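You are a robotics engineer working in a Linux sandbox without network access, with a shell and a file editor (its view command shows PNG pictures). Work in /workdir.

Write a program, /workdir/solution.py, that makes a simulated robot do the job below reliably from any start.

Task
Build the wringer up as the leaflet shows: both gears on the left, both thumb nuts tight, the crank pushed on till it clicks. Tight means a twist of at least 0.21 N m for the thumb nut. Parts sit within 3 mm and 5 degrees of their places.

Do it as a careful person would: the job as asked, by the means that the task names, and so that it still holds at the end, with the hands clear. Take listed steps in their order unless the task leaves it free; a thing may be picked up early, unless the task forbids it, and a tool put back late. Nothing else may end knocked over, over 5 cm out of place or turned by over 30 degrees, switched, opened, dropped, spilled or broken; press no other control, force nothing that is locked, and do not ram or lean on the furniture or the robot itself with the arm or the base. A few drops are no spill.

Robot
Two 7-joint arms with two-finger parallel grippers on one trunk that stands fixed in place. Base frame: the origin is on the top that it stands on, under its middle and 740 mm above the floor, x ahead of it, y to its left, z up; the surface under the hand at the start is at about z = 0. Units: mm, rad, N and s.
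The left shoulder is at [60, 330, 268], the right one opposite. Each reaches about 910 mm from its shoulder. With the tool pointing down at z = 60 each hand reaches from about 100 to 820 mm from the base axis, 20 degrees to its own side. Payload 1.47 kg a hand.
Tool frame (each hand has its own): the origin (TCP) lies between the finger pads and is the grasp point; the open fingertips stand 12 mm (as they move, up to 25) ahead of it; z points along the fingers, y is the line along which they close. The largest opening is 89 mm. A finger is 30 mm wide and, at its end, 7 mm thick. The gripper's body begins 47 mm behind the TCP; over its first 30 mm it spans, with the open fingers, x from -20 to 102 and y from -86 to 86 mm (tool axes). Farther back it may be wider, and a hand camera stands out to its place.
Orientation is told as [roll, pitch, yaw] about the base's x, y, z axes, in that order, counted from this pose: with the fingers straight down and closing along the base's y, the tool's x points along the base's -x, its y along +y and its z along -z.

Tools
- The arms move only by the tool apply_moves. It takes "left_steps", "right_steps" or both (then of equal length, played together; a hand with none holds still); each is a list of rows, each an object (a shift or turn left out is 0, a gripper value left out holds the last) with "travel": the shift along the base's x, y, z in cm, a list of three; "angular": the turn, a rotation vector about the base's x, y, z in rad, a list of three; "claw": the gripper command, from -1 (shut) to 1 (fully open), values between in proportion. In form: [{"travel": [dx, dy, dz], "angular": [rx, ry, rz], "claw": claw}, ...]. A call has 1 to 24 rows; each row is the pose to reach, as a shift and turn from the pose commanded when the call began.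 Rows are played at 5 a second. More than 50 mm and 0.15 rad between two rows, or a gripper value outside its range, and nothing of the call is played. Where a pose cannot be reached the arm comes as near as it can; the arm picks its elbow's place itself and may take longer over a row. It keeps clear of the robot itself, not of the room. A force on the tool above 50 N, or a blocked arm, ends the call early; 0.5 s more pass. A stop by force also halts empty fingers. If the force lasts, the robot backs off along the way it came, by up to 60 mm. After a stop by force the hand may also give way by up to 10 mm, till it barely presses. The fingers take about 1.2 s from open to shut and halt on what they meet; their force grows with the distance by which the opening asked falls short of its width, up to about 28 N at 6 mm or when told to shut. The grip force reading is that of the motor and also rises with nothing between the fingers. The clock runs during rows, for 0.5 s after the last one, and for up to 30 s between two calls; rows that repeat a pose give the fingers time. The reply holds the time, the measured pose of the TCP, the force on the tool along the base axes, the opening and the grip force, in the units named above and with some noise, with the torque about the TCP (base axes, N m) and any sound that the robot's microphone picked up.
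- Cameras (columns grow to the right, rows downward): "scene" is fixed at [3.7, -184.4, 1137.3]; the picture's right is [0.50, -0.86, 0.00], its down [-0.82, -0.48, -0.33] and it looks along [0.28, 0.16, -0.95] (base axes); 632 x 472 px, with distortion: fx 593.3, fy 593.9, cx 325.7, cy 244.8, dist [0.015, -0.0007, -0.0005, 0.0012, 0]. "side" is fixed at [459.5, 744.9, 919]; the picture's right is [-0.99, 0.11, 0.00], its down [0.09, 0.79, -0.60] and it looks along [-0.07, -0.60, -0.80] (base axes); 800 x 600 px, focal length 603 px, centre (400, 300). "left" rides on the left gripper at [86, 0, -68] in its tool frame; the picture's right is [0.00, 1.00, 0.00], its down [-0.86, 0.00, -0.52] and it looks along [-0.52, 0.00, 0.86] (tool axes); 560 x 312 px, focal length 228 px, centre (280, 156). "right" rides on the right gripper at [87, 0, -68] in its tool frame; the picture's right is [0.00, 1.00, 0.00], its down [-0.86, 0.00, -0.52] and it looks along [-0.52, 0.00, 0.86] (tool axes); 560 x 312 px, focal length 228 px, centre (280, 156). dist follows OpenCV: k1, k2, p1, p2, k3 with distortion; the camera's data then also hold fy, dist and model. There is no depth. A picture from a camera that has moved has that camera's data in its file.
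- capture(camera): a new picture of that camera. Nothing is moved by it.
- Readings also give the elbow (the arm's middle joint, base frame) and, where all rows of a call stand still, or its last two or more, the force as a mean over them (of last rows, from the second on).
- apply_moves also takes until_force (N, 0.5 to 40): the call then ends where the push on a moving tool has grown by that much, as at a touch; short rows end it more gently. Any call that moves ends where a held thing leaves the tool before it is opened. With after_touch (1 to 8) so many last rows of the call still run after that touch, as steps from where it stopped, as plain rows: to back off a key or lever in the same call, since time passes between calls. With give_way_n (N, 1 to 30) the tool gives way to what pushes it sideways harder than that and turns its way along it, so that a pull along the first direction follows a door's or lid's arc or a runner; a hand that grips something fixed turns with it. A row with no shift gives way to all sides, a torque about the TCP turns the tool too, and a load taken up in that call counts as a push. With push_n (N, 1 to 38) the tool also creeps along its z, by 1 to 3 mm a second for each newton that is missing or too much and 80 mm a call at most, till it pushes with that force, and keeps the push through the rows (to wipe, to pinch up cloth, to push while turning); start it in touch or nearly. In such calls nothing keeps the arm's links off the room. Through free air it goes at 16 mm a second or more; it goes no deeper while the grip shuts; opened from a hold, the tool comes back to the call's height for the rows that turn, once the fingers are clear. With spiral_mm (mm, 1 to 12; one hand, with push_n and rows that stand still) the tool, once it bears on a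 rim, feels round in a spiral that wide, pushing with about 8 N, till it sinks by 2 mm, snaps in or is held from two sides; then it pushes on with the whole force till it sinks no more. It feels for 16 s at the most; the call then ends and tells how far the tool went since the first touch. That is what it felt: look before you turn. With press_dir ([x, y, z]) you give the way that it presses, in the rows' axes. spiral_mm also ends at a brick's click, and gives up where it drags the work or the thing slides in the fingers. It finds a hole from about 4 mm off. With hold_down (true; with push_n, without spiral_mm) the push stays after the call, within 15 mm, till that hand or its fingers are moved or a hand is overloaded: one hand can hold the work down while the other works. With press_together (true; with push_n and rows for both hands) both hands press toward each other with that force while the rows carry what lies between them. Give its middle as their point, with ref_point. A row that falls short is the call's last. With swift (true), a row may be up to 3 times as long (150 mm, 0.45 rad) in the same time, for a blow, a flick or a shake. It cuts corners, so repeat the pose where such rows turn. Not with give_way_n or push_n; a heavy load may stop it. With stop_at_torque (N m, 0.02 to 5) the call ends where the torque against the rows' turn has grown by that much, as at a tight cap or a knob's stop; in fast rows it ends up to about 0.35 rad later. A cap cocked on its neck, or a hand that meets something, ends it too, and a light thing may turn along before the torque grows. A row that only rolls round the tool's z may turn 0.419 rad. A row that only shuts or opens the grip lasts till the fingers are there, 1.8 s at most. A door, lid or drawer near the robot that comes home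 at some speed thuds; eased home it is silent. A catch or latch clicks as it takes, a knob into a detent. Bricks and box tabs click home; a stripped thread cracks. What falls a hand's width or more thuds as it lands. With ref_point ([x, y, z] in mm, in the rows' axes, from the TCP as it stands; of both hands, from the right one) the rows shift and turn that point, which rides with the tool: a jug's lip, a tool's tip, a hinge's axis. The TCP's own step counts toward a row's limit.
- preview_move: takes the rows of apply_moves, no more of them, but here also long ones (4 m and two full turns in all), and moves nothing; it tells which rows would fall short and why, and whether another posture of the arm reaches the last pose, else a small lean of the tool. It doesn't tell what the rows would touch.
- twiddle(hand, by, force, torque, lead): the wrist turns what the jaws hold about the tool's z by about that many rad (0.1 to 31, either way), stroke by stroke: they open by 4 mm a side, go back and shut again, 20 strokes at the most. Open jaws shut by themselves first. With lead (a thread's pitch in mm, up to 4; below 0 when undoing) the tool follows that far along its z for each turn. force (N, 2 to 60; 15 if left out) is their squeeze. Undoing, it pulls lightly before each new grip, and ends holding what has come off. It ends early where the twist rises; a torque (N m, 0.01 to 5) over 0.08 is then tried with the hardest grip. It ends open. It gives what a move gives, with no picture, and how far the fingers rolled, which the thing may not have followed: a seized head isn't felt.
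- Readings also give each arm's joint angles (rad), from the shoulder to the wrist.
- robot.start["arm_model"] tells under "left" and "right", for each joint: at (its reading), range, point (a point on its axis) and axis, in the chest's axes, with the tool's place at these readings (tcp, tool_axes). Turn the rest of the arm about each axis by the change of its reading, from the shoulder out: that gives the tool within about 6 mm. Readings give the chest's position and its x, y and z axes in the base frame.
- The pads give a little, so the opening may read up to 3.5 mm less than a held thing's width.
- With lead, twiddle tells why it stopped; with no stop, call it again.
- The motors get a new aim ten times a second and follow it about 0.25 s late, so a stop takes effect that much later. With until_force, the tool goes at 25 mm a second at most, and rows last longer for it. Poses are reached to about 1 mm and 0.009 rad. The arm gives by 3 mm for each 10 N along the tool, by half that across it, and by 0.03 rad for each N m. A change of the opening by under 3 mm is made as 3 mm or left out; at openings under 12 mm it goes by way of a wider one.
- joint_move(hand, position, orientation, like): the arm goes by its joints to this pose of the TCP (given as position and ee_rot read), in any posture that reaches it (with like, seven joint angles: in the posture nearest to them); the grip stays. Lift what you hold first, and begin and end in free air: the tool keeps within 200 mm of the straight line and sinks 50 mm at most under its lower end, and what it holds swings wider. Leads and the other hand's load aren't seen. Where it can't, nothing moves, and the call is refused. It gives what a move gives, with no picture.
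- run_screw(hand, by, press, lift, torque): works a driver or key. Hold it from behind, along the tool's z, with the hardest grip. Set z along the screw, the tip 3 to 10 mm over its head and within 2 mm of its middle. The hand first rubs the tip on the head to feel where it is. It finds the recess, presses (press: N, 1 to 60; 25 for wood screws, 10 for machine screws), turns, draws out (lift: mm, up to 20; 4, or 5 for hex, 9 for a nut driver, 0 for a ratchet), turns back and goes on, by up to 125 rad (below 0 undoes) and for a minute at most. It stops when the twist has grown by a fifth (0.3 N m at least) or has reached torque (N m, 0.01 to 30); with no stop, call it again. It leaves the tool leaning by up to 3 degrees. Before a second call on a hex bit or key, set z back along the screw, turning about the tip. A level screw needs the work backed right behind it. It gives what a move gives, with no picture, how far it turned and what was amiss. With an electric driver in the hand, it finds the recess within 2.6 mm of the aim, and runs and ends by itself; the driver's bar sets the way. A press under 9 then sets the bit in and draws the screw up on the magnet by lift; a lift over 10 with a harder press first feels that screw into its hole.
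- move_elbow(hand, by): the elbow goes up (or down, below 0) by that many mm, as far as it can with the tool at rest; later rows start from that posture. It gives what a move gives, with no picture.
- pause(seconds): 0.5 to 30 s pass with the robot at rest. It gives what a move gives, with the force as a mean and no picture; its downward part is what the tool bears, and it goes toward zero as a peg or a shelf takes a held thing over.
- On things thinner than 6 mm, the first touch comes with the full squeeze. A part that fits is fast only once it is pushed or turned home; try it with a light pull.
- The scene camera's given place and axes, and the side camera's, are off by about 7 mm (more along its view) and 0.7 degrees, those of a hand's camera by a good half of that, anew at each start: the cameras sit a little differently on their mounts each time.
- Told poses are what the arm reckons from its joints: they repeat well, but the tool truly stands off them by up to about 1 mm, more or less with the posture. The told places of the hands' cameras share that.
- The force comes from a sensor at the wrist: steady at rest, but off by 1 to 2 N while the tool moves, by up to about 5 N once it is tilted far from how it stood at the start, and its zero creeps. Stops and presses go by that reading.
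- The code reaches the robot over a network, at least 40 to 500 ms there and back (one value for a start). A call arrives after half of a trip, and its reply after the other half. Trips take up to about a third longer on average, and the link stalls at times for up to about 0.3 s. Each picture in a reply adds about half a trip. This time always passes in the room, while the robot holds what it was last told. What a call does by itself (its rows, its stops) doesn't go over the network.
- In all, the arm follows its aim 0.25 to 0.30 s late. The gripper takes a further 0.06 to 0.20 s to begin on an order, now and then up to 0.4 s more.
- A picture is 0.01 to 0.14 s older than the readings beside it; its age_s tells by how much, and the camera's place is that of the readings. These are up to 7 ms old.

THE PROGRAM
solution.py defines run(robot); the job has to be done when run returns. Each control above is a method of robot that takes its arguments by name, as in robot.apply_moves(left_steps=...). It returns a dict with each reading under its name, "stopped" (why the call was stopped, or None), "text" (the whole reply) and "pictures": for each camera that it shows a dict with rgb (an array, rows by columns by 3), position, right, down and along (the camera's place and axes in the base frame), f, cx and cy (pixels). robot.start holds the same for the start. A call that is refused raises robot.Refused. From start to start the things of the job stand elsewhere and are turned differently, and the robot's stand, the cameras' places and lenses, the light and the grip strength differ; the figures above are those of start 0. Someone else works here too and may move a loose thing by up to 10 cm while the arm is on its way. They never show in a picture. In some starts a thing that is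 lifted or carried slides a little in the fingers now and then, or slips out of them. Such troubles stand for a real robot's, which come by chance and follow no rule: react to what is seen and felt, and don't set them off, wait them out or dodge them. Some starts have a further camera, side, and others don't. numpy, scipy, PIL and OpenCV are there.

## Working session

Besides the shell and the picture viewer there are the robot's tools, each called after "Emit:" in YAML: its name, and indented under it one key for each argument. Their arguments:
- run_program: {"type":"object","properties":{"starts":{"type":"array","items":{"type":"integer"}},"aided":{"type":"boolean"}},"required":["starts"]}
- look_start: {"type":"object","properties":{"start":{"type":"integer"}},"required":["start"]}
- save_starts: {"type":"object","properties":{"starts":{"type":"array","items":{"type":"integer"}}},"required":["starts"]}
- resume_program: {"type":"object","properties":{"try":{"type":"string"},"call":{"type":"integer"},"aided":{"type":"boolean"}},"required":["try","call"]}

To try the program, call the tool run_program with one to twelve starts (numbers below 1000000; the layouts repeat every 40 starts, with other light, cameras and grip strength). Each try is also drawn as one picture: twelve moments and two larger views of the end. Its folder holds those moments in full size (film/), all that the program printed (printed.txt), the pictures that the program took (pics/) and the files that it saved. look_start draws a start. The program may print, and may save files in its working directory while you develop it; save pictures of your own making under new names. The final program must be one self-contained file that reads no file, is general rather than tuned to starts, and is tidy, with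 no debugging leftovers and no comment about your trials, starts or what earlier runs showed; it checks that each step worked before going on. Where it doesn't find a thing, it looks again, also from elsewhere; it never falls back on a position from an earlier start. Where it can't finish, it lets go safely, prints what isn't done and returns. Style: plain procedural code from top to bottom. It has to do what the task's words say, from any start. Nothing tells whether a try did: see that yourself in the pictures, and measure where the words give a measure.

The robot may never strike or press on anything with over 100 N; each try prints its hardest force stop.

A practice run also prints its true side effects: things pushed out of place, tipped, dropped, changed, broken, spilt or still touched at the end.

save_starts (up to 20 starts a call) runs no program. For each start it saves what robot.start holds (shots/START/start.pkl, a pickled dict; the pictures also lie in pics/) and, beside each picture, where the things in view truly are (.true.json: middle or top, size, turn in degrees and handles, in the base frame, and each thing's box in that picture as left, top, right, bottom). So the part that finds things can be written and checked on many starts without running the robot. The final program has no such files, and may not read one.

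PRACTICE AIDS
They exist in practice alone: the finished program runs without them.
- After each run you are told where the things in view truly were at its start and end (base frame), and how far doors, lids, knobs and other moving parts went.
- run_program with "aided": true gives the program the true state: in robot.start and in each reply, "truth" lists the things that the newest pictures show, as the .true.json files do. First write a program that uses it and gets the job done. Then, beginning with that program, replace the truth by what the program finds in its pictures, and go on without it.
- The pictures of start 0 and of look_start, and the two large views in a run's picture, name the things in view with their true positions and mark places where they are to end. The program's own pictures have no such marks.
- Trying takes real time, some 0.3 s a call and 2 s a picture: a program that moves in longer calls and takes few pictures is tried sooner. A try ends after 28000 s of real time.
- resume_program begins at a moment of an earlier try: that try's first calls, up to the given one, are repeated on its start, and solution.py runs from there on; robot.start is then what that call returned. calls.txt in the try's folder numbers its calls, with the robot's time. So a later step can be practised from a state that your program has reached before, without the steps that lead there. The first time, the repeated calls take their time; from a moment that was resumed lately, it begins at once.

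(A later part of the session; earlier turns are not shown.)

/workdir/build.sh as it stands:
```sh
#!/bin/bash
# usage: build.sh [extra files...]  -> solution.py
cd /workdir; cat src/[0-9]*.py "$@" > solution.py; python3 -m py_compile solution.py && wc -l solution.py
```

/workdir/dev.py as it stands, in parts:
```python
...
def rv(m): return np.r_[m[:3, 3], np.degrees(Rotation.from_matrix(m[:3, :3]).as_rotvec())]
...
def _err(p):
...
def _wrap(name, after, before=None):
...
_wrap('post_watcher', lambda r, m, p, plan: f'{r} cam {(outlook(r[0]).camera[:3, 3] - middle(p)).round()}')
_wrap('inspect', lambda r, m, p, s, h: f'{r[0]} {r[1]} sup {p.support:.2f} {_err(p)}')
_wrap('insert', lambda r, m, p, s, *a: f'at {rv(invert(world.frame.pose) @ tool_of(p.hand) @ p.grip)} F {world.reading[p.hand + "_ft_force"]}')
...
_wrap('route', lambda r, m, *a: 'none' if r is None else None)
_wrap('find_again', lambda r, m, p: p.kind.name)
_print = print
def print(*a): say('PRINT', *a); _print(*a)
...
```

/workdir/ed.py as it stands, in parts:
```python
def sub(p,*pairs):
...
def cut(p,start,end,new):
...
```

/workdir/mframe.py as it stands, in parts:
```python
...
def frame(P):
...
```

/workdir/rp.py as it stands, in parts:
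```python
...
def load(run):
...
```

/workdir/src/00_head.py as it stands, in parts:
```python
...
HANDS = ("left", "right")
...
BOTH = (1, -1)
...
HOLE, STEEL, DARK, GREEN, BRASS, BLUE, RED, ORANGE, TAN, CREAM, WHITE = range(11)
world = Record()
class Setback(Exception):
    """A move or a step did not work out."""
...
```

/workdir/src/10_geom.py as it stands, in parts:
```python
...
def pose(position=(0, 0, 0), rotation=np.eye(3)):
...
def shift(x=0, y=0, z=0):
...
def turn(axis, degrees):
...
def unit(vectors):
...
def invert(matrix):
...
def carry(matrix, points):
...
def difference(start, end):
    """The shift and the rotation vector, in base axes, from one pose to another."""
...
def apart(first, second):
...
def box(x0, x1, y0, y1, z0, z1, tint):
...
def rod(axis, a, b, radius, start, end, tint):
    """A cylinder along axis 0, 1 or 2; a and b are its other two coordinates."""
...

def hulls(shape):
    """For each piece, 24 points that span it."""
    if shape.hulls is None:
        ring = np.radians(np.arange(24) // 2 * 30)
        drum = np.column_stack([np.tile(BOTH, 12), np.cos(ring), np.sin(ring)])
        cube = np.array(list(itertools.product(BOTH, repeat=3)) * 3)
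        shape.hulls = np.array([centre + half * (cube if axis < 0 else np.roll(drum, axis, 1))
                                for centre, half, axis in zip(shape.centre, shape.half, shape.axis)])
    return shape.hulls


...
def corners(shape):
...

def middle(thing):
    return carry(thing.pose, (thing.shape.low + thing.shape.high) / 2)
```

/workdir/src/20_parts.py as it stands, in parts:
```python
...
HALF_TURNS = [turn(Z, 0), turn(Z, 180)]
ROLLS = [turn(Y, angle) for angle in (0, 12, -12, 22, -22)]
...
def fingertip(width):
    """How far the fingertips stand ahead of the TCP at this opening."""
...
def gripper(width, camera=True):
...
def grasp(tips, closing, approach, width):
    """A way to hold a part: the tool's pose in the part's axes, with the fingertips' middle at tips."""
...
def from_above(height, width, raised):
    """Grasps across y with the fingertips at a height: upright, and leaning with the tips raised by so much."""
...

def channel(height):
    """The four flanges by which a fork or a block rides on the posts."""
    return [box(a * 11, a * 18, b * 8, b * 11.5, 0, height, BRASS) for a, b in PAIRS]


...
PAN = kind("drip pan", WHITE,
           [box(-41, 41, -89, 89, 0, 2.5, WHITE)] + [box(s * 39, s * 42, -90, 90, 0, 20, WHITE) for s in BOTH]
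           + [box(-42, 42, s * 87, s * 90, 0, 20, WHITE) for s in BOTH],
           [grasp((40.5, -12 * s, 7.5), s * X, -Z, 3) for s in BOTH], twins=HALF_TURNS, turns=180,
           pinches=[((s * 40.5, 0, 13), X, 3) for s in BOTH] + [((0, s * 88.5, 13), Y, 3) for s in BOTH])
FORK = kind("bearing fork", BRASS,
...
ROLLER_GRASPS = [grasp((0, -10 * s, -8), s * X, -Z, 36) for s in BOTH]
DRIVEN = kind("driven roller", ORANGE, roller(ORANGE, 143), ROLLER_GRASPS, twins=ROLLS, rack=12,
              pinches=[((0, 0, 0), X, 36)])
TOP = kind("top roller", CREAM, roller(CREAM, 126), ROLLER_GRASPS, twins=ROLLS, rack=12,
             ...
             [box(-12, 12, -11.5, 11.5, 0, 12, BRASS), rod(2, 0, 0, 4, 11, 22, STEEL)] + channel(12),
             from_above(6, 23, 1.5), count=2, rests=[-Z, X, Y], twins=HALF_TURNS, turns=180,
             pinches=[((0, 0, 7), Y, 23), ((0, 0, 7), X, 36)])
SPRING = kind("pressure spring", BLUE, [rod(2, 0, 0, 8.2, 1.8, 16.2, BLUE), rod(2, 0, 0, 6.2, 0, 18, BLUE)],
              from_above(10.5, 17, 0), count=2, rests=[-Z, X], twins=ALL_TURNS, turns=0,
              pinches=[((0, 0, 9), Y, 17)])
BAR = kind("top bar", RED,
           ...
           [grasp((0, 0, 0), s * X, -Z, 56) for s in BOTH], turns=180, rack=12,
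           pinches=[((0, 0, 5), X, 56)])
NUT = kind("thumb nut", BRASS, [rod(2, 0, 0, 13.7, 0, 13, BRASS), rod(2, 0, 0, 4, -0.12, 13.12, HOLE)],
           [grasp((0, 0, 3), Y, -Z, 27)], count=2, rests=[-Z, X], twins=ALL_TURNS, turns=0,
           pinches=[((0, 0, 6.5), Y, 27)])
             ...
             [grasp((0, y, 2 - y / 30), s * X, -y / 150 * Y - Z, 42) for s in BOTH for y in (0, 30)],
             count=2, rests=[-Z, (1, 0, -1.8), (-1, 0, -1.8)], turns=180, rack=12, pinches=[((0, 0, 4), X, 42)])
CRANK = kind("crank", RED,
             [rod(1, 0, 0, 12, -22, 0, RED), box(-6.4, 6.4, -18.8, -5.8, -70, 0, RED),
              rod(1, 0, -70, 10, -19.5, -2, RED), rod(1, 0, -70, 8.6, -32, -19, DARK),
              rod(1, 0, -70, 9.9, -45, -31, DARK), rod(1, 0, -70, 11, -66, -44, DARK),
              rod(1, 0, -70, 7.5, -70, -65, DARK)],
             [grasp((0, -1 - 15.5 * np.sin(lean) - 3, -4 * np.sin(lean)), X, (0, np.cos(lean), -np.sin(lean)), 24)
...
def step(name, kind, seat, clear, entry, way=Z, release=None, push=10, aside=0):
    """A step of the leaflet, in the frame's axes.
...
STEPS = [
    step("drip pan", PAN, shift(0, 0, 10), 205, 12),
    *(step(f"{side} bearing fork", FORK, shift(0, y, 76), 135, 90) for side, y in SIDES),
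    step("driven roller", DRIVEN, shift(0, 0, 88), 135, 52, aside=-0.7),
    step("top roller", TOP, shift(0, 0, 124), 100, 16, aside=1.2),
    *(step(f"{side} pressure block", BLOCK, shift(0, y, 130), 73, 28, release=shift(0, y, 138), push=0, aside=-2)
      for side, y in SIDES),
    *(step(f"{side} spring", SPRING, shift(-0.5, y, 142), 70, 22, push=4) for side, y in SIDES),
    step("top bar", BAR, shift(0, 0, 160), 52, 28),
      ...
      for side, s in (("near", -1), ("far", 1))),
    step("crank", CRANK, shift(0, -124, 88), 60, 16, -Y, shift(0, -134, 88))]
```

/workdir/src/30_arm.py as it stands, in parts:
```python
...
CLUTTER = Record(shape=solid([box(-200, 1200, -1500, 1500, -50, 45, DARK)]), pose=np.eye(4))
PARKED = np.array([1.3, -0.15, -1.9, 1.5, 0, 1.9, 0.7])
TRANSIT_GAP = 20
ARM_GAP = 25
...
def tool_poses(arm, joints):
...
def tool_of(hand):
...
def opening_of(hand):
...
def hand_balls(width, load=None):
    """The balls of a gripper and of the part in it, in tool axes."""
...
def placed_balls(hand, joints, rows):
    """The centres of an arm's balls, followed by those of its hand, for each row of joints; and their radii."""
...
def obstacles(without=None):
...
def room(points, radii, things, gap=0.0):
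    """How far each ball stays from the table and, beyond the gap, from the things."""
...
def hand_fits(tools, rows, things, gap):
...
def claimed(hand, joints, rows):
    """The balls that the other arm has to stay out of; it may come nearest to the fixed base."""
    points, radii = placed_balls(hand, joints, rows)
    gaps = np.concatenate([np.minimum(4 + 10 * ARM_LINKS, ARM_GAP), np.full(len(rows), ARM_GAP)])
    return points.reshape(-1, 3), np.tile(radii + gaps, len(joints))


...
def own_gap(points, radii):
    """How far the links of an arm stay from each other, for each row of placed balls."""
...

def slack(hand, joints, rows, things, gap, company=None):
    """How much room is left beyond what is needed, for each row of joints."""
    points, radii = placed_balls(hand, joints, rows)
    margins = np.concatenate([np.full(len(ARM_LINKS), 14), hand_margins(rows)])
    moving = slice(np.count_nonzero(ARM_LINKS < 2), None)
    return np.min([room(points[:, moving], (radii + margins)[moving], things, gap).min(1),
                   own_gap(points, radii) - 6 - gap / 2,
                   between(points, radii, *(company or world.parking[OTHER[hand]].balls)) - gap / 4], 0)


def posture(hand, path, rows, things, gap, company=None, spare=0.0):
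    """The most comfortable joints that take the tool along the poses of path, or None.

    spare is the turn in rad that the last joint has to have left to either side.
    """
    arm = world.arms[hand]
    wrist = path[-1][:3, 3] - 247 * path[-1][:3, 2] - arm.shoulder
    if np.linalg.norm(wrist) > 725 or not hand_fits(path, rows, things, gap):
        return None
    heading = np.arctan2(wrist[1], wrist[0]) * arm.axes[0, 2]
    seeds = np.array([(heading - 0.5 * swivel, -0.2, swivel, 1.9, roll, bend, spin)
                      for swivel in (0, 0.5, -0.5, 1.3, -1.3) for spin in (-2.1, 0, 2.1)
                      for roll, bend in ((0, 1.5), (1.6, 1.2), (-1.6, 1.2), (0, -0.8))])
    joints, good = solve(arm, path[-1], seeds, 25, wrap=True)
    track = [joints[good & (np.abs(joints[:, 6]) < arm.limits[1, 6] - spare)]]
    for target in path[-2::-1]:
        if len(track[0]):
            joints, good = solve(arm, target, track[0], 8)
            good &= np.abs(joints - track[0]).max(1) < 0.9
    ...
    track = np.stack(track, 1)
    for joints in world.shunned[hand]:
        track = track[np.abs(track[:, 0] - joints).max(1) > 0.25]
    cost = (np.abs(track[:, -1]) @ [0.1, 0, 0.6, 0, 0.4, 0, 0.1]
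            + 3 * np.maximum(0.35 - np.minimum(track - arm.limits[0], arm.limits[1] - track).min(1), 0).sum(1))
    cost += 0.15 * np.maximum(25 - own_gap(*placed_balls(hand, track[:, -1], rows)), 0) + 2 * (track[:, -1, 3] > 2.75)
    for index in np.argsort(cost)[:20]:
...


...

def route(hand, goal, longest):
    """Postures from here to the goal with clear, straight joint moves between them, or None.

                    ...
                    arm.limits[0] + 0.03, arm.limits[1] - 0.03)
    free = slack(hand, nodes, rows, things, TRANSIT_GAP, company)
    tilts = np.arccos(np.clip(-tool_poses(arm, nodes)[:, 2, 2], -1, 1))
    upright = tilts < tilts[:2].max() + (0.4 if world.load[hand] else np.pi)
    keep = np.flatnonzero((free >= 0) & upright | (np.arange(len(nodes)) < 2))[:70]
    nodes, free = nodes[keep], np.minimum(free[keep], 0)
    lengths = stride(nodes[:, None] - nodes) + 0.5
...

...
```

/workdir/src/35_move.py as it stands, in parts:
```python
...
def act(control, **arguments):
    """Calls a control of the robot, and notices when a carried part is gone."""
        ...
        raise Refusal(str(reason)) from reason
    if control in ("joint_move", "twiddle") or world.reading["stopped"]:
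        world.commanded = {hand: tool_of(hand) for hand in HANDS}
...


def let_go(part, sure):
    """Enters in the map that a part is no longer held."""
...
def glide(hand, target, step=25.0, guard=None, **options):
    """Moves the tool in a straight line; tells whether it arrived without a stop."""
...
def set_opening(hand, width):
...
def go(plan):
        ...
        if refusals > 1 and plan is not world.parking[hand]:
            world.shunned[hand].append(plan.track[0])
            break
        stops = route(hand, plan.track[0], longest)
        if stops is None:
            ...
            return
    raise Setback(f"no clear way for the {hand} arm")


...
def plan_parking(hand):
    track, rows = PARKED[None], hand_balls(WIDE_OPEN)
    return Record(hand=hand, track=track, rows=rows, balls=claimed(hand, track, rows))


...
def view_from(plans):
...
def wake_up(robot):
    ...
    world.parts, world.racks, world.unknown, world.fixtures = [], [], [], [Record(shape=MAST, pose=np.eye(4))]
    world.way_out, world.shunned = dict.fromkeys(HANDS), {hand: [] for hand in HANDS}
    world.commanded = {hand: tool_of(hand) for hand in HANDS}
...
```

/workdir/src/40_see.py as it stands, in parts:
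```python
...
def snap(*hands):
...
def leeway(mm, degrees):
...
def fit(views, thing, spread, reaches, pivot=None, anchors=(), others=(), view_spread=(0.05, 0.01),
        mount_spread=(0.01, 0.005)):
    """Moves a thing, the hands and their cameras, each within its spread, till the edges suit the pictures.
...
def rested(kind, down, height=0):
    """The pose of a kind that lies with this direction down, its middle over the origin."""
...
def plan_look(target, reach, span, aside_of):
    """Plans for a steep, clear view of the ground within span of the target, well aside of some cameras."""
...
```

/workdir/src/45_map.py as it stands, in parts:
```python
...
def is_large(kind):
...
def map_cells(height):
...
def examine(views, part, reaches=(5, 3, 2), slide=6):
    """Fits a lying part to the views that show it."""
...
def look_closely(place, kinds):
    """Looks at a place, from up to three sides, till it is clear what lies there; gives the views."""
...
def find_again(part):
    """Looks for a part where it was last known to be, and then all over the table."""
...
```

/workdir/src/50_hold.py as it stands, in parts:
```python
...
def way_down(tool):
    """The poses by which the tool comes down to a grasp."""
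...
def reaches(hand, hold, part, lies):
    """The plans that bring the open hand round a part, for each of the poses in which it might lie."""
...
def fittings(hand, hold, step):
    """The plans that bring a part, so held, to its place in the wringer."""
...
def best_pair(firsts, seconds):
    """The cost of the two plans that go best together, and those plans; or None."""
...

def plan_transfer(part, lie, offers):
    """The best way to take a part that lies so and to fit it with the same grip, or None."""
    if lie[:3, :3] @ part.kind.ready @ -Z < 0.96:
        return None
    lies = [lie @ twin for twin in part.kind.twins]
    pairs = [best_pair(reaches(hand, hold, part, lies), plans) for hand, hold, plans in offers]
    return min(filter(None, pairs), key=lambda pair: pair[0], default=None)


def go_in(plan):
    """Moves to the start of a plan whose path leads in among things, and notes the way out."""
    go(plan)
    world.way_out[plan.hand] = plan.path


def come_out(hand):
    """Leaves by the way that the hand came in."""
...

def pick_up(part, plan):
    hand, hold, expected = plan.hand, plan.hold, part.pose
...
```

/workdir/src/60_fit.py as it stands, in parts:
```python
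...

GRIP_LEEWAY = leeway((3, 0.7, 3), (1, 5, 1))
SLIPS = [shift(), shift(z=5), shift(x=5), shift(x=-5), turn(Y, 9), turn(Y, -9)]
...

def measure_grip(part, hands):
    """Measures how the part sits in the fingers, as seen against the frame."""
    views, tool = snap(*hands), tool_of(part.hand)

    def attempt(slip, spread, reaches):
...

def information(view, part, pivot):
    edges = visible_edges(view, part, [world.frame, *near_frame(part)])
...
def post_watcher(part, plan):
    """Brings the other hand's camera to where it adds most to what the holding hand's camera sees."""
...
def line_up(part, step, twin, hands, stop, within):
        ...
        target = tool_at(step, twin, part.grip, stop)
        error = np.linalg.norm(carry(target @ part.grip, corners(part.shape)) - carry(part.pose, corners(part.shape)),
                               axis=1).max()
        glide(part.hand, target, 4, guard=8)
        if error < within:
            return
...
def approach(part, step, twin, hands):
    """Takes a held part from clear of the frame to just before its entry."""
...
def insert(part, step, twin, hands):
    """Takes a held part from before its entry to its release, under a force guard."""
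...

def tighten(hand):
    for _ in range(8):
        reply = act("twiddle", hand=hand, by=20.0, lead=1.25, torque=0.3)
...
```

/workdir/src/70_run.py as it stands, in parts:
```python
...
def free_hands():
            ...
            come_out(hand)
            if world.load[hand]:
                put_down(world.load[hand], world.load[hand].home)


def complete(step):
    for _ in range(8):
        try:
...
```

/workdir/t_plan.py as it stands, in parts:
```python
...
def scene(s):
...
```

```bash
cd /workdir; cat > e.py <<'E'
from ed import *
sub('20', '''[rod(1, 0, 0, 12, -22, 0, RED), box(-6.4, 6.4, -18.8, -5.8, -70, 0, RED),
''','''[rod(1, 0, 0, 12, -21, 0, RED), rod(1, 0, 0, 10.3, -23, -20, STEEL),
              box(-6.4, 6.4, -18.8, -5.8, -70, 0, RED),
''',
'rod(2, 0, 0, 8.2, 1.8, 16.2, BLUE)','rod(2, 0, 0, 7.9, 1.8, 16.2, BLUE)',
'from_above(10.5, 17, 0)','from_above(10.5, 16.5, 0)','pinches=[((0, 0, 9), Y, 17)]','pinches=[((0, 0, 9), Y, 16.5)]',
'count=2, rests=[-Z, X, Y], twins=HALF_TURNS, turns=180,','count=2, rests=[-Z, X, Y, (0, 4, 3), (5, 0, 7)], twins=HALF_TURNS, turns=180,',
'''pinches=[((s * 40.5, 0, 13), X, 3) for s in BOTH] + [((0, s * 88.5, 13), Y, 3) for s in BOTH])''',
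'''pinches=[pinch for s in BOTH for pinch in (*along_y(s * 40.5, 13, 3, 55), ((0, s * 88.5, 13), Y, 3))])''',
'''twins=ROLLS, rack=12,
              pinches=[((0, 0, 0), X, 36)])''','''twins=ROLLS, rack=12,
              pinches=along_y(0, 0, 36, 55))''',
'''twins=ROLLS, rack=12,
           pinches=[((0, 0, 0), X, 36)])''','''twins=ROLLS, rack=12,
           pinches=along_y(0, 0, 36, 55))''',
'pinches=[((0, 0, 5), X, 56)]','pinches=along_y(0, 5, 56, 50, 95)',
'pinches=[((0, 0, 4), X, 42)]','pinches=along_y(0, 4, 42, 50, 100)',
'''def channel(height):''','''def along_y(x, z, width, *offsets):
    """Pinches across x, in the middle of a long part and so far to either side of it."""
    return [((x, y, z), X, width) for y in (0, *offsets, *(-offset for offset in offsets))]


def channel(height):''',
'shift(-0.5, y, 142)','shift(-1, y, 142)',
'shift(0, -124, 88), 60','shift(0, -126.5, 88), 60')

sub('30','''PARKED =''','''# Balls on a gripper, in tool axes, that the robot keeps off the axes of its bases and of its mast.
GUARDS = np.array([(0, 20, -5, 101), (0, -20, -5, 101), (0, 64, -87, 80), (0, -64, -87, 80), (94, 0, -80, 84),
                   (-28, 0, -86, 99)])
PARKED =''',
'''    points, radii = placed_balls(hand, joints, rows)
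    gaps = np.concatenate(''','''    rows = coarse(rows)
    points, radii = placed_balls(hand, joints, rows)
    gaps = np.concatenate(''',
'np.full(len(rows), ARM_GAP)])','np.full(len(rows), ARM_GAP - 6)])',
'''def slack(hand''','''def from_columns(points):
    """The level distance of points from the nearest of the arms' bases and the mast."""
    axes = [(0, 0)] + [arm.shoulder[:2] for arm in world.arms.values()]
    return np.linalg.norm(points[..., None, :2] - axes, axis=-1).min(-1)


def column_gap(tools):
    points = GUARDS[:, :3] @ tools[:, :3, :3].transpose(0, 2, 1) + tools[:, None, :3, 3]
    beyond = points[..., 2] - np.clip(points[..., 2], 71, 277)
    return (np.hypot(from_columns(points), beyond) - GUARDS[:, 3]).min(1)


def slack(hand''',
'''                   own_gap(points, radii) - 6 - gap / 2,
''','''                   own_gap(points, radii) - 6 - gap / 2,
                   column_gap(tool_poses(world.arms[hand], joints)) + 4 - gap / 2,
''',
'''    if np.linalg.norm(wrist) > 725 or not hand_fits(path, rows, things, gap):''',
'''    off_columns = column_gap(np.array(path)).min()
    if np.linalg.norm(wrist) > 725 or off_columns < -4 or not hand_fits(path, rows, things, gap):''',
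'''    for joints in world.shunned[hand]:
        track = track[np.abs(track[:, 0] - joints).max(1) > 0.25]
    cost = (np.abs''','''    cost = 0.5 * max(14 - off_columns, 0)
    for miss in world.misses:
        if miss.hand == hand and (np.abs(miss.path[-1] - path[-1]) < [0.2, 0.2, 0.2, 12]).all():
            track, cost = track[np.abs(track[:, 0] - miss.track[0]).max(1) > 0.25], cost + 4
    cost += (np.abs''',
'''            + 3 * np.maximum(0.35''','''             + 3 * np.maximum(0.35''',
'''def route(hand, goal, longest):''','''def steady(tools, leash):
    """Which poses keep a load about upright and within a leash of the way between the first two."""
    places, tilts = tools[:, :3, 3], np.arccos(np.clip(-tools[:, 2, 2], -1, 1))
    offsets = (places - places[0])[:, :2]
    along = np.clip(offsets @ offsets[1] / (offsets[1] @ offsets[1] + 1), 0, 1)
    astray = np.maximum(np.linalg.norm(offsets - along[:, None] * offsets[1], axis=1), places[:, 2] - places[:2, 2].max())
    return (tilts < tilts[:2].max() + 0.4) & (astray < leash)


def route(hand, goal, longest, leash):''',
'''    free = slack(hand, nodes, rows, things, TRANSIT_GAP, company)
    tilts = np.arccos(np.clip(-tool_poses(arm, nodes)[:, 2, 2], -1, 1))
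    upright = tilts < tilts[:2].max() + (0.4 if world.load[hand] else np.pi)
    keep = np.flatnonzero((free >= 0) & upright | (np.arange(len(nodes)) < 2))[:70]
''','''    if world.load[hand]:
        nodes = nodes[steady(tool_poses(arm, nodes), leash)]
    free = np.concatenate([slack(hand, nodes[first:first + 30], rows, things, TRANSIT_GAP, company)
                           for first in range(0, len(nodes), 30)])
    keep = np.flatnonzero((free >= 0) | (np.arange(len(nodes)) < 2))[:70]
''')
sub('10','''def hulls(shape):''','''def coarse(rows, cell=28):
    """Fewer and larger balls that enclose these."""
    cells = np.unique(np.round(rows[:, :3] / cell), axis=0, return_inverse=True)[1].ravel()
    merged = []
    for group in (rows[cells == index] for index in range(cells.max() + 1)):
        centre = np.average(group[:, :3], 0, group[:, 3] ** 3)
        merged.append([*centre, (np.linalg.norm(group[:, :3] - centre, axis=1) + group[:, 3]).max()])
    return np.array(merged)


def hulls(shape):''')
sub('35','''    if control in ("joint_move"''','''    world.sounds += "".join(line for line in world.reading["text"].split("\\n") if line.startswith("heard"))
    if control in ("joint_move"''',
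'''            world.shunned[hand].append(plan.track[0])
            break
        stops = route(hand, plan.track[0], longest)''','''            break
        stops = route(hand, plan.track[0], longest, 110 + 40 * attempt)''',
'''    raise Setback(f"no clear way''','''    world.misses.append(plan)
    raise Setback(f"no clear way''',
'''    return Record(hand=hand, track=track, rows=rows, balls=claimed(hand, track, rows))''',
'''    return Record(hand=hand, path=tool_poses(world.arms[hand], track), track=track, rows=rows,
                  balls=claimed(hand, track, rows))''',
'''world.way_out, world.shunned = dict.fromkeys(HANDS), {hand: [] for hand in HANDS}''',
'''world.way_out, world.misses, world.sounds = dict.fromkeys(HANDS), [], ""''')

cut('50','def plan_transfer(','def go_in(','''def plan_transfer(part, lie, offers):
    """The best way to take a part that lies so and to fit it with the same grip, or None."""
    if lie[:3, :3] @ part.kind.ready @ -Z < 0.96:
        return None
    lies = [lie @ twin for twin in part.kind.twins]
    pairs = [best_pair(reaches(hand, hold, part, lies), plans) for hand, hold, plans in offers]
    return min(filter(None, pairs), key=lambda pair: pair[0], default=None)


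def is_handy(pair, offers):
    """Whether such a way is not much more awkward than the fitting itself has to be."""
    return pair is not None and pair[0] < min(plan.cost for *_, plans in offers for plan in plans) + 7


''')
cut('50','def pick_up(',None,'''def come_down(part, plan):
    """Brings the open fingers round a part, looking twice on the way; gives the tool pose that was aimed at."""
    hand, expected = plan.hand, part.pose
    examine(snap(hand), part, (8, 5, 3, 2))
    if part.support > 0.45 and apart(part.pose, expected) < 8:
        plan.lie, expected = part.pose @ invert(expected) @ plan.lie, part.pose
        path = way_down(plan.lie @ plan.hold.pose)
        if glide(hand, path[1], 10, guard=7):
            examine(snap(hand), part, (4, 3, 2))
            if part.support > 0.3 and apart(part.pose, expected) < 4:
                part.pose = expected
                if all(glide(hand, stop, 10, guard=7) for stop in path[2:]):
                    return path[-1]
                if apart(tool_of(hand), path[-1]) < 3:
                    glide(hand, shift(z=0.7) @ tool_of(hand))
                    return path[-1]
    part.pose = expected
    if "out of reach" in world.reading["text"]:
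        world.misses.append(plan)
        raise Setback(f"the {hand} hand does not reach the {part.kind.name}")
    part.sure = False
    raise Setback(f"the {part.kind.name} does not lie as it was seen")


def grip(part, hand, width):
    """Shuts a hand on a part of this width; tells whether it is held."""
    set_opening(hand, 0)
    if not width - 4.5 < opening_of(hand) < width + 3:
        return False
    world.load[hand], part.hand, part.width = part, hand, opening_of(hand)
    return True


def pick_up(part, plan):
    hand = plan.hand
    set_opening(hand, plan.opening)
    go_in(plan)
    tool = come_down(part, plan)
    if not grip(part, hand, plan.hold.width):
        part.sure = False
        world.misses.append(plan)
        set_opening(hand, plan.opening)
        raise Setback(f"the {part.kind.name} was not caught")
    part.taken = part.grip = shift(z=(tool - tool_of(hand))[:3, 3] @ tool[:3, 2]) @ invert(plan.hold.pose)
    part.home = plan
    come_out(hand)


def put_down(part, plan):
    hand = part.hand
    go_in(plan)
    path = way_down(plan.lie @ invert(part.grip))
    if glide(hand, path[2], 10, guard=6):
        glide(hand, shift(z=-3) @ path[-1], 3, guard=3)
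    if not world.reading["stopped"] and apart(tool_of(hand), path[-1]) > 6:
        world.misses.append(plan)
        raise Setback(f"the {hand} hand does not reach down with the {part.kind.name}")
    let_go(part, sure=False)
    set_opening(hand, plan.opening)
    come_out(hand)
    look_closely(middle(part), [part.kind])


def loose_holds(kind, lie, resting):
    """Ways to take a part that lies so, only to put it down resting so, the most upright first."""
    lying = Record(shape=kind.shape, pose=lie)
    for lean, twin, (centre, closing, width) in itertools.product(
            (0, 20, -20, 35, -35, 50, -50, 65, -65), kind.twins[:6] if kind.turns == 0 else [np.eye(4)], kind.pinches):
        centre, closing = carry(lie @ twin, np.array(centre)), (lie @ twin)[:3, :3] @ closing
        if abs(closing[2]) < (0.6 if is_large(kind) else 0.3):
            level, angle = unit(closing * [1, 1, 0]), np.radians(abs(lean))
            back = np.cross(level, Z) * (-1 if lean < 0 else 1)
            corner = centre * [1, 1, 0] + back * 15.5 * (1 - abs(lean) / 45) + Z * max(centre[2] - 10, 2)
            tips = corner - 15.5 * (np.cos(angle) * back - np.sin(angle) * Z)
            for side in BOTH:
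                tool = grasp(tips, side * level, -np.cos(angle) * Z - np.sin(angle) * back, width).pose
                if (hand_fits([tool], hand_balls(width + 11), [lying], -0.5)
                        and hand_fits([resting @ invert(lie) @ tool], hand_balls(width + 8), [], 0)):
                    yield Record(pose=invert(lie) @ tool, width=width)


def free_lies(part, resting):
    """Poses on the open table, near the part and the frame, for a part that rests so."""
    inner = cv2.erode(np.uint8(world.table), np.ones((41, 41), np.uint8), borderValue=0) > 0
    spots = map_cells(0)[::14, ::14][inner[::14, ::14]]
    things, rows = obstacles(part) + world.racks + world.unknown, balls(part.shape)
    spots = spots[(room(spots + 30 * Z, 0, things, 45) > 0) & (spots[:, 0] > 150) & (from_columns(spots) > 190)]
    order = np.linalg.norm(spots - middle(part), axis=1) + np.linalg.norm(spots - middle(world.frame), axis=1)
    for spot, angle in itertools.product(spots[np.argsort(order)[:40]], range(0, 360, 45)):
        lie = pose(spot) @ turn(Z, angle) @ resting
        if room(carry(shift(z=0.6) @ lie, rows[:, :3]), rows[:, 3], things, 25).min() > 0:
            yield lie


def takes(part, holds, lie):
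    """Plans to take a part that lies so, by these holds and either hand."""
    return (plan for hold in holds for hand in HANDS for plan in reaches(hand, hold, part, [lie]))


def plan_put(part, resting, serves):
    """The plans to take a part and to put it down, resting so, where that serves; or None."""
    picks = sorted(itertools.islice(takes(part, loose_holds(part.kind, part.pose, resting), part.pose), 30),
                   key=lambda pick: pick.cost + apart(pick.path[-1], pose(middle(part))) / 40)[:8]
    for lie in free_lies(part, resting) if picks else ():
        pairs = (best_pair([pick], reaches(pick.hand, pick.hold, part, [lie])) for pick in picks)
        pair = next(filter(None, pairs), None)
        if pair and serves(lie):
            return pair[1:]
    return None


def plan_relay(part, offers):
    """The plans to put a part down ready for fitting, or else so that it can be turned so next; or None."""
    kind, ready = part.kind, rested(part.kind, part.kind.ready)
    plans = plan_put(part, ready, lambda lie: is_handy(plan_transfer(part, lie, offers), offers))
    for down in sorted(kind.rests, key=lambda down: down @ part.pose[2, :3]):
        onward = [] if plans or down @ kind.ready > 0.8 else list(loose_holds(kind, rested(kind, down), ready))
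        if onward:
            plans = plan_put(part, rested(kind, down), lambda lie: any(takes(part, onward, lie)))
    return plans


def relay(part, offers):
    """Moves or turns a part that is not handy to fit from where it lies; tells whether there was a way."""
    plans = plan_relay(part, offers)
    if plans:
        pick_up(part, plans[0])
        put_down(part, plans[1])
    return plans is not None


''')

cut('60','GRIP_LEEWAY =','def information(','''GRIP_LEEWAY = leeway((3, 0.5, 3), (0.7, 5, 0.7))
SLIPS = [shift(), shift(z=5), shift(x=5), shift(x=-5), turn(Y, 9), turn(Y, -9)]
SEARCH = [(0, 0), (0, 0), (1.5, 0), (-1.5, 0), (0.7, 1.3), (-0.7, -1.3), (-0.7, 1.3), (0.7, -1.3), (3.2, 0), (-3.2, 0)]


def near_frame(without):
    return [part for part in world.parts if part.fitted and part is not without] + [world.leaflet]


def measure_grip(part, hands):
    """Measures how the part sits in the fingers, as seen against the frame.

    Between the pads it can only have slid and turned; of a stubby part, the pictures tell little about the turn.
    """
    views, tool, slid = snap(*hands), tool_of(part.hand), part.grip @ invert(part.taken)
    stubby = np.max(part.shape.high - part.shape.low) < 40
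    turned = turn(Y, np.degrees(np.arctan2(slid[0, 2], slid[2, 2])) * (0.5 if stubby else 1))
    loose = GRIP_LEEWAY * np.repeat([1, 0.2 if stubby else 1], 3)

    def attempt(slip, spread, reaches):
        part.pose = tool @ slip @ shift(slid[0, 3], 0, slid[2, 3]) @ turned @ part.taken
        return fit(views, part, spread, reaches, tool, [world.frame], near_frame(part), (0.7, 0.1), (0.3, 0.03))

    best = attempt(shift(), loose * [0.3, 1, 0.3, 1, 0.3, 1], (3, 3, 2))
    for slip in SLIPS[:1 if best.support > 0.8 else 4 if stubby else 6]:
        slipped = attempt(slip, loose, (7, 4, 3, 2))
        if slipped.support > max(best.support + 0.05, 0.45):
            best = slipped
    part.pose, part.grip, part.support = best.pose, invert(tool) @ best.pose, best.support


''')
sub('60','''        measure_grip(part, hands)
        if not hand_fits(''','''        measure_grip(part, hands)
        if part.support < 0.25 and is_large(part.kind):
            raise Setback(f"the {step.name} is not seen in the fingers")
        if not hand_fits(''')
cut('60','def tighten(',None,'''def clicked():
    return "snap" in world.sounds or "click" in world.sounds


def press_hub(part, way, guard):
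    """Lets go of the crank, presses on its hub with the shut fingertips and takes hold of it again."""
    hand, width, held = part.hand, part.width, world.commanded[part.hand]
    let_go(part, sure=True)
    set_opening(hand, width + 12)
    glide(hand, pose(40 * way) @ held, 10, guard=10)
    set_opening(hand, 0)
    edge = min(carry(held, np.array([(15.5, 0, fingertip(0)), (-15.5, 0, fingertip(0))])), key=lambda end: end @ way)
    touching = pose(carry(part.pose, -23 * Y) - edge) @ held
    glide(hand, pose(8 * way) @ touching, 6, guard=10)
    glide(hand, pose(-24 * way) @ touching, 1.5, guard=guard)
    glide(hand, pose(40 * way) @ held, 10)
    set_opening(hand, width + 12)
    glide(hand, held, 6, guard=8)
    if not grip(part, hand, width):
        part.sure = False
        raise Setback("the crank came off again")


def push_on(part, step, hands):
    """Pushes the crank on till it clicks, and turns it a little, which sets the pressure blocks upright."""
    hand, way = part.hand, world.frame.pose[:3, :3] @ step.way
    glide(hand, pose(-24 * way) @ world.commanded[hand], 1.5, guard=30)
    for guard in (38, None, None):
        if not clicked():
            press_hub(part, way, guard)
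    if not clicked():
        raise Setback("the crank did not click")
    measure_grip(part, hands)
    shaft, held = part.pose, pose(2 * way) @ tool_of(hand)
    swing = np.degrees(difference(world.frame.pose, shaft)[1] @ shaft[:3, 1])
    for angle in (0, -26, -swing):
        glide(hand, shaft @ turn(Y, angle) @ invert(shaft) @ held, 1, guard=20)


def tighten(hand):
    """Runs a nut down its stud; tells whether it took the torque there, and not on the way."""
    top = tool_of(hand)[2, 3]
    for _ in range(7):
        stopped = act("twiddle", hand=hand, by=20.0, lead=1.25, torque=0.3)["stopped"] or ""
        if "nothing" in stopped or top - tool_of(hand)[2, 3] > 17:
            break
        if "twist" in stopped and top - tool_of(hand)[2, 3] > 4:
            return True
    return False


def inspect(part, step, hands):
    """Raises a setback if a part that was let go is seen off its seat, or is missed there and found elsewhere."""
    views, seat = snap(*hands), world.frame.pose @ step.seat
    for looks_left in (2, 1, 0):
        results = []
        for lift in (0, 5, 10):
            part.pose = pose(step.way * lift) @ seat
            results.append(fit(views, part, leeway(2, 3), (4, 3, 2), None, [world.frame], near_frame(part),
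                               (0.7, 0.1), (0.3, 0.03)))
        best = max(results, key=lambda result: result.support + 0.08 * (result is results[0]))
        part.pose, part.support, part.seen = seat, best.support, best.pose
        if best.support > 0.4 and farthest(part.shape, best.pose, seat) < 4.5:
            return
        if looks_left:
            views += view_from(plan_look(middle(part), 240, 5, [view.camera for view in views]))
    part.fitted, part.sure = False, best.support > 0.55
    if part.sure:
        part.pose = best.pose
    else:
        with contextlib.suppress(Setback):
            find_again(part)
    if part.sure:
        raise Setback(f"the {step.name} is not in its place")
    part.fitted = part.sure = True


def fetch(step):
    """Takes up a part for a step, so that it can be fitted; gives it and the plan for fitting it."""
    spares = [part for part in world.parts if part.kind is step.kind and not part.fitted]
    offers = [(hand, hold, plans) for hand in HANDS for hold in step.kind.grasps
              if (plans := fittings(hand, hold, step))]
    for relays_left in (3, 2, 1, 0) if offers else ():
        if not any(part.sure for part in spares):
            find_again(spares[0])
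        found = [part for part in spares if part.sure]
        choices = [(*pair, part) for part in found if (pair := plan_transfer(part, part.pose, offers))]
        best = min(choices, key=lambda choice: choice[0], default=None)
        if relays_left and not is_handy(best, offers) and any(relay(part, offers) for part in found):
            continue
        if best is None:
            break
        _, pick, plan, part = best
        pick_up(part, pick)
        return part, plan
    for part in spares:
        part.sure = False
    raise Setback(f"no way was found to bring the {step.name} to its place")


def do_step(step):
    part, plan = fetch(step)
    hand, width = part.hand, part.width
    go_in(plan)
    hands = post_watcher(part, plan)
    approach(part, step, plan.twin, hands)
    world.sounds = ""
    insert(part, step, plan.twin, hands)
    if step.kind is CRANK:
        push_on(part, step, hands)
    let_go(part, sure=True)
    part.fitted = True
    tight = step.kind is not NUT or tighten(hand)
    set_opening(hand, width + 8)
    come_out(hand)
    inspect(part, step, hands)
    if not tight:
        print(f"The {step.name} did not take its torque.")


''')
sub('60','''        error = np.linalg.norm(carry(target @ part.grip, corners(part.shape)) - carry(part.pose, corners(part.shape)),
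                               axis=1).max()
        glide(part.hand, target, 4, guard=8)
        if error < within:''','''        glide(part.hand, target, 4, guard=8)
        if farthest(part.shape, target @ part.grip, part.pose) < within:''')
sub('10','''def middle(thing):''','''def farthest(shape, first, second):
    """How far a solid's corners move at the most from one pose to another."""
    return np.linalg.norm(carry(first - second, corners(shape)), axis=1).max()


def middle(thing):''')
sub('70','for _ in range(8):','for _ in range(10):')
sub('/workdir/dev.py',"f'{r[0]} {r[1]} sup {p.support:.2f} {_err(p)}'","f'{rv(invert(p.pose) @ p.seen)} sup {p.support:.2f} {_err(p)}'",
"_wrap('find_again'","_wrap('examine', lambda r, m, v, p, *a: f'{p.support:.2f} {(p.pose - m)[:3, 3]}' if a and a[0] == (4, 3, 2) else None, lambda v, p, *a: p.pose)\n_wrap('find_again'")
E
python3 e.py && ./build.sh dev.py && python3 - <<'E'
exec(open('/workdir/lib.py').read())
print(len(balls(gripper(40))),len(coarse(balls(gripper(40)))),len(coarse(balls(PAN.shape))), coarse(balls(gripper(40)))[:,3].round())
E
cat t_ortho.py | head -20; grep -n "^def \|^[A-Z_]* =" src/*.py | awk -F'[ (:]' '{print $4}' | sort | uniq -d
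```

```text
1950 solution.py
186 30 37 [23.  6. 14. 19. 14.  6. 18.  8. 27. 17. 17. 22. 16. 50. 27. 21. 27. 17. 17. 22. 16. 18.  8.  6. 14. 19. 14.  6. 25. 19.]
from t_cal import *
def stand(L): return Record(shape=LEAFLET_STAND,pose=pose(L.pose[:3,3]*[1,1,0])@turn(Z,heading_of(L.pose)))
if __name__=='__main__':
  ims=[]
  for s in (3,10,27,12):
    data,th,V,fr,L=cached(s); world.fixtures+=[fr,stand(L)]
    VV=[v for v,d in zip(V,data) if d[0] in('frame','survey')]; y0=fr.pose[1,3]
    g=np.stack([*np.meshgrid(np.arange(700,-40,-1.6),np.arange(y0+660,y0-660,-1.6),indexing='ij'),np.full((463,825),15.)],2); S=0;W=1e-9
    for v in VV:
        px,dep=project(v,g); px=px.astype(np.float32); w=cv2.remap(open_ground(v,world.fixtures).astype(np.float32),px,None,1)*(300/dep.clip(100))**2*(dep>50)
        S=S+cv2.remap(cv2.cvtColor(v.hsv,cv2.COLOR_HSV2RGB),px,None,1)*w[...,None]; W=W+w[...,None]
    ims.append((S/W*150).clip(0,255).astype(np.uint8)[...,::-1])
  mosaic(ims,2)
=
```

```bash
cd /workdir; ./build.sh dev.py; grep -n "def press_hub\|def come_down\|def column_gap\|def coarse" src/*.py; grep -ho "^def [a-z_]*" src/*.py | sort | uniq -d; grep -n "grip(" src/*.py | grep -v measure_grip; grep -n "shunned" src/*.py dev.py t_plan.py
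```

```text
1950 solution.py
src/10_geom.py:119:def coarse(rows, cell=28):
src/30_arm.py:173:def column_gap(tools):
src/50_hold.py:86:def come_down(part, plan):
src/60_fit.py:115:def press_hub(part, way, guard):
src/50_hold.py:110:def grip(part, hand, width):
src/50_hold.py:124:    if not grip(part, hand, plan.hold.width):
src/60_fit.py:129:    if not grip(part, hand, width):
```

```bash
cd /workdir; sed -i 's/def grip(part, hand, width)/def shut_on(part, hand, width)/; s/if not grip(part, hand/if not shut_on(part, hand/' src/50_hold.py src/60_fit.py
python3 - <<'E'
s=open('/workdir/t_plan.py').read()
i=s.index("if __name__")
s=s[:i]+'''def deg(pl): return f'{np.degrees(np.arccos(min(-pl.path[0][2,2],1))):.0f}'
def dry(st,spares):
    "the planning of fetch without the robot"
    offers=[(h,hold,pl) for h in HANDS for hold in st.kind.grasps if (pl:=fittings(h,hold,st))]
    if not offers: return spares[0],f'NOOFFER({st.name})'
    o=''; t1=time.time()
    for left in (3,2,1,0):
        ch=[(*pr,p) for p in spares if (pr:=plan_transfer(p,p.pose,offers))]; best=min(ch,key=lambda c:c[0],default=None)
        if left and not is_handy(best,offers):
            pr,p=next(((pr,p) for p in spares if (pr:=plan_relay(p,offers))),(None,None))
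            if pr:
                o+=f'R{pr[0].hand[0]}[{pr[0].cost:.1f} g{min(column_gap(np.array(pr[0].path)).min(),99):.0f}]{deg(pr[0])}/{deg(pr[1])}>'; p.pose=pr[1].lie; continue
        if best is None: return spares[0],o+f'FAIL({st.name})'
        g=column_gap(np.array(best[1].path)).min()
        return best[3],o+f'{best[1].hand[0]}{best[0]:.1f}'+(f'(g{g:.0f})' if g<18 else '')+(f':{time.time()-t1:.0f}s' if time.time()-t1>8 else '')
if __name__=='__main__':
  for s in map(int,sys.argv[1:]):
    try: scene(s)
    except StopIteration: continue
    out=[]; t0=time.time()
    for st in STEPS:
        spares=[p for p in world.parts if p.kind is st.kind and not p.fitted and p.sure]
        if not spares: out.append('?'); continue
        p,o=dry(st,spares); out.append(o)
        p.fitted=True; p.pose=world.frame.pose@st.seat
    print(s,world.frame.pose[:2,3],' '.join(out),round(time.time()-t0),flush=True)
'''
open('/workdir/t_plan.py','w').write(s)
E
export OMP_NUM_THREADS=1 OPENBLAS_NUM_THREADS=1; (timeout 560 python3 t_plan.py $(seq 0 19) > o1.txt 2>&1 &  timeout 560 python3 t_plan.py $(seq 20 39) > o2.txt 2>&1; wait); cat o1.txt o2.txt | cut -c1-260
```

```text
0 [340.  50.] l0.6 l0.4 r0.4 r1.0 l1.0 r0.6 r1.8 l0.4 l0.5 r0.6 l0.5(g15) Rl[0.8 g23]20/20>l0.4 l2.5 l1.7 Rl[0.7 g99]20/20>Rr[3.9 g99]20/70>r8.0 19
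1 [340.  50.] r0.6 l0.6 l2.1 r1.0 l1.0 r0.7 l2.0 l0.4 r1.7 r0.6 l0.4 l0.4 l2.5 l1.7 Rl[0.7 g99]20/20>Rl[0.4 g99]20/70>r5.8 14
3 [ 290. -100.] r0.7 l0.8 r4.8 r0.6 r0.6 l0.8 r4.8 l0.5 l1.1(g13) r0.6 r4.5 Rr[2.9 g67]35/35>l1.3 l1.9 r1.6 Rl[0.8 g99]20/20>Rl[0.4 g99]20/70>r5.8 20
4 [ 340. -250.] r0.6 l0.7 r2.1 l1.0 l0.7 r0.8 r1.1 r0.3 r3.9 r0.7 r0.5 r1.6 l1.8 r1.5 Rr[0.2 g99]0/0>Rl[0.8 g99]20/70>r6.9 13
5 [ 340. -250.] r0.6 r0.6 r4.8 l1.0 l0.7 r3.1 Rr[2.5 g50]65/65>r5.1 r0.8 r1.7 r0.7 r0.6 r1.7 l1.8 r1.5 Rl[0.8 g99]20/20>Rl[1.7 g99]20/70>r8.4 13
6 [340.  50.] r0.5 l0.4 r2.7 r1.0 l1.2 l0.6 r4.6 l0.5 r0.5 r0.6 l0.4 l0.4 l2.5 l1.6 Rl[1.2 g99]0/0>Rl[0.9 g99]35/55>r8.0 14
7 [290.   0.] l0.6 l2.8 r3.7 r1.0 r0.6 l0.6(g15) l1.9 r0.6 l2.2 r0.6 r0.5 l0.4 r2.0 l1.6 Rl[0.2 g99]0/0>Rl[0.4 g99]20/70>r5.3:13s 26
8 [ 340. -250.] r3.9 r0.9 r4.8 l1.0 l0.7 r1.9 r3.9 r0.4 r0.2 r0.7 r0.5 r0.3 l1.8 r1.5 Rl[1.6 g99]20/70>r8.4 9
9 [290. 100.] l0.7 r0.6 r0.5 l4.3 l1.1 l2.0 Rr[12.1 g-1]20/20>l0.6 r0.5 r0.4 r0.6 l0.4 l0.6 l4.6 l2.2 Rl[0.7 g99]20/20>Rl[1.7 g99]20/70>r5.9 26
10 [340. -50.] r0.6 r0.7 l0.8 r0.5 r0.6 l0.8 l2.1 r1.9 Rr[3.8 g13]65/65>l0.5 r0.6 l0.5 r0.4 l1.9 l1.7 Rl[0.1 g99]0/0>Rr[1.9 g99]20/70>r8.6 18
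11 [340.  50.] r0.5 l0.5 l0.6 r1.0 l1.0 r2.2 l2.8(g18) l0.4 r1.8 r0.6 l0.5 r4.2 l2.5 l1.6 Rl[0.7 g99]20/20>Rl[0.5 g99]20/70>r5.3 17
12 [340.  50.] r0.7 l0.5 r0.8 r1.0 l1.0 l0.5 l0.9 r0.5 r0.4 r0.6 l0.5 Rr[3.9 g12]65/65>l0.4 l2.5 l1.7 Rl[0.1 g99]0/0>Rl[1.2 g99]20/70>r5.8 19
13 [290. 100.] r0.5 r2.1 l0.8 l4.3 l1.1 l1.7 l2.1 r0.7 l0.5 r0.6 Rl[2.1 g20]20/20>l0.4 Rl[4.0 g9]35/35>l0.4 l4.6 l2.2 Rl[0.8 g99]20/20>Rl[0.5 g99]20/70>r5.9 28
14 [340.  50.] r0.5 l0.4 l0.6 r1.0 l1.0 l0.9 l2.3 l0.5 l2.0 r0.6 r0.4 l0.5 l2.5 l1.6 Rl[0.8 g99]20/20>Rr[3.9 g99]20/70>r8.0 15
15 [340.  50.] r0.4 r0.7 r2.0 r1.0 l1.0 l0.6 l0.6 r0.5 r0.4 r0.6 l0.5 l0.5 l2.5 l1.6 Rl[0.2 g99]0/0>Rl[0.5 g99]20/70>r6.3 17
16 [340.  50.] r0.5 l0.6 l2.2 r1.0 l1.0 l0.8 FAIL(right pressure block) l0.5 l0.5 r0.6 l0.6 Rl[0.7 g19]20/20>l0.4 l2.4 l2.1 Rl[0.1 g99]0/0>Rl[0.4 g99]20/70>r5.6 21
17 [340.  50.] r0.6 l0.5 r0.5 r1.0 l1.2 l0.7(g17) r1.7 l0.5 l2.0(g15) r0.6 l0.5 l0.6 l2.4 l1.6 Rl[0.7 g99]20/20>Rl[0.4 g99]20/70>r5.8 16
18 [340.  50.] r0.6 l0.8 l0.8 r1.0 l1.0 l0.7 r1.6 l0.4 l0.5 r0.6 r0.4 l0.5 l2.5 l1.6 Rl[0.2 g99]0/0>Rl[0.4 g99]20/70>r5.8 17
19 [340.   0.] r0.6 l0.5 l0.7 r0.6 r0.6 l0.7 l1.0 r0.5 r0.4 r0.6 r3.1 r3.8 l1.9 l1.6 Rl[0.2 g99]0/0>Rl[0.7 g99]20/70>r6.1 13
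20 [290. 100.] r0.5 l1.7 l0.7 l4.3 l1.1 r0.7 Rl[3.3 g11]20/20>l0.6 r1.0(g14) Rl[8.9 g-0]50/50>r0.5 r0.6 l0.4 l0.5 l4.6 l3.2 Rl[0.6 g99]20/20>Rl[0.6 g99]20/70>r5.9 22
21 [340. -50.] r0.7 l0.7 r1.7 r0.5 r0.6 l0.7 Rr[2.6 g16]50/50>l0.6 l0.5 r1.7 r0.6 l0.5 r2.7 l2.0 l1.7 Rl[0.7 g99]20/20>Rr[1.9 g99]20/70>r8.6 19
22 [290.  50.] r0.6 l1.4 l0.5 l4.8 r1.0 l0.7 l2.1 r0.6 l0.6(g17) r0.6 l0.6 l0.9(g14) l3.6 l3.4 Rl[0.8 g99]20/20>Rl[0.5 g99]20/70>r6.0 22
23 [ 340. -250.] r0.6 r0.3 r1.6 l1.0 l0.7 r1.7 Rr[2.5 g52]50/50>r4.4 r0.6 r1.5 r0.7 r0.6 r2.7 l1.8 r1.5 Rl[0.8 g99]20/20>Rl[0.5 g99]20/70>r8.4 13
24 [340.  50.] r0.5 l0.4 r1.7 r1.0 l1.0 l0.7 r0.7 l0.5 r0.4 r0.6 r2.7 Rl[0.8 g24]20/20>l0.4 l2.5 l2.7 Rl[1.2 g99]0/0>Rl[0.9 g99]35/55>r8.0 20
25 [ 340. -250.] r0.6 l0.8 r1.6 l1.0 l0.7 r2.0 r2.8 r0.3 r4.2 r0.7 r0.6 r2.8 l1.8 r1.5 Rl[0.8 g99]20/20>Rl[1.7 g99]20/70>r8.4 11
26 [340.  50.] l0.6 l0.5 l0.7 r1.0 l1.0 l0.8 Rl[1.9 g28]65/65>r0.8 l0.5 l2.0 r0.6 r0.4 r0.4 l2.4 l1.7 Rl[0.6 g99]20/20>Rl[0.4 g99]20/70>r5.8 14
27 [290. 100.] l0.8 r0.8 l0.7 l4.3 l1.1 l2.2 Rl[0.9 g16]20/20>l0.6 r0.8 FAIL(right spring) r0.6 l0.5 l0.4 l4.6 FAIL(far feed board) Rl[0.7 g99]20/20>Rl[3.5 g99]20/70>r5.9 15
29 [340.  50.] r0.6 l3.1(g12) Rl[0.5 g99]20/20>r0.4 r1.0 l1.0 l1.8 Rr[0.3 g84]0/0>r0.8 l0.5 l0.5 r0.6 l0.5(g15) Rl[0.6 g39]20/20>l0.4 l2.5 l1.7 Rl[0.2 g99]0/0>Rl[0.4 g99]20/70>r5.9 23
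30 [290. 100.] l0.6 Rr[1.1 g15]35/35>r0.7 Rr[9.7 g4]20/20>l0.6 l4.3 l1.1 r3.4 Rl[8.6 g-1]35/35>r0.7 l1.6 r1.7 r0.6 l0.5 Rl[1.4 g16]35/35>l0.4 l4.6 l2.2 Rl[0.2 g99]0/0>Rl[0.6 g99]20/70>r5.9 24
31 [340.  50.] r0.6 r0.9 l0.9 r1.0 l1.0 l1.7 l1.8 l0.4 r0.4 r0.6 l0.4 l0.5 l2.5 l1.6 Rl[0.7 g99]20/20>Rl[2.6 g99]50/40>r5.0 15
32 [ 340. -250.] r0.6 l0.7 r3.8 l1.0 l0.7 r1.7 r3.4 r0.5 r4.2 r0.7 r0.6 r2.6 l1.8 r1.5 Rl[0.7 g99]20/20>Rl[0.5 g99]20/70>r6.3 13
34 [340.  50.] r0.5 l0.4 l0.7 r1.0 l1.0 l0.6 l1.0 l0.4 r0.4 r0.6 Rl[1.1 g14]20/20>l0.4 FAIL(right thumb nut) l2.5 l1.7 Rl[0.1 g99]0/0>Rl[0.5 g99]20/70>r5.8 20
35 [290. 100.] r0.5 r2.0 l1.8(g12) l4.3 l1.1 r0.6 Rr[0.4 g99]20/20>r0.4 r0.6 r0.5 r0.6 l0.4 Rl[0.6 g46]20/20>l0.5 l4.6 l2.2 Rl[0.2 g99]0/0>Rl[0.5 g99]20/70>r8.7(g6):9s 28
36 [340. 100.] l0.5 l1.7 Rl[0.9 g19]20/20>l0.5 l3.4 l0.9 r0.8 l4.8(g11) l0.5 r0.5 r0.5 r0.4 l0.4 l4.3 l2.7 Rl[0.1 g99]0/0>Rl[0.5 g99]20/70>r6.3 21
37 [340.  50.] r0.6 l0.5 l2.3 r1.0 l1.0 l0.5 Rl[3.8 g99]20/20>r2.2 l0.5(g18) r0.5 r0.6 l0.4 l0.5 l2.5 l1.7 Rl[0.7 g99]20/20>Rl[0.4 g99]20/70>r5.8 21
38 [ 340. -350.] r1.8 r1.0 r0.6 r1.1 r1.1 r0.6 r0.8 r1.6 Rr[2.6 g15]50/50>r4.1 r0.6 r0.6 r2.4 l2.3 r1.6 Rr[0.2 g99]0/0>Rl[1.3 g99]50/40>r4.8 12
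39 [340.  50.] r0.5 r0.7 r0.6 r1.0 l1.0 l0.5 l0.8 r0.5 l1.0 r0.6 l0.5 Rl[2.2 g13]50/50>l0.4 l2.4 l1.6 Rl[0.2 g99]0/0>Rl[0.4 g99]20/70>r5.3 25
```

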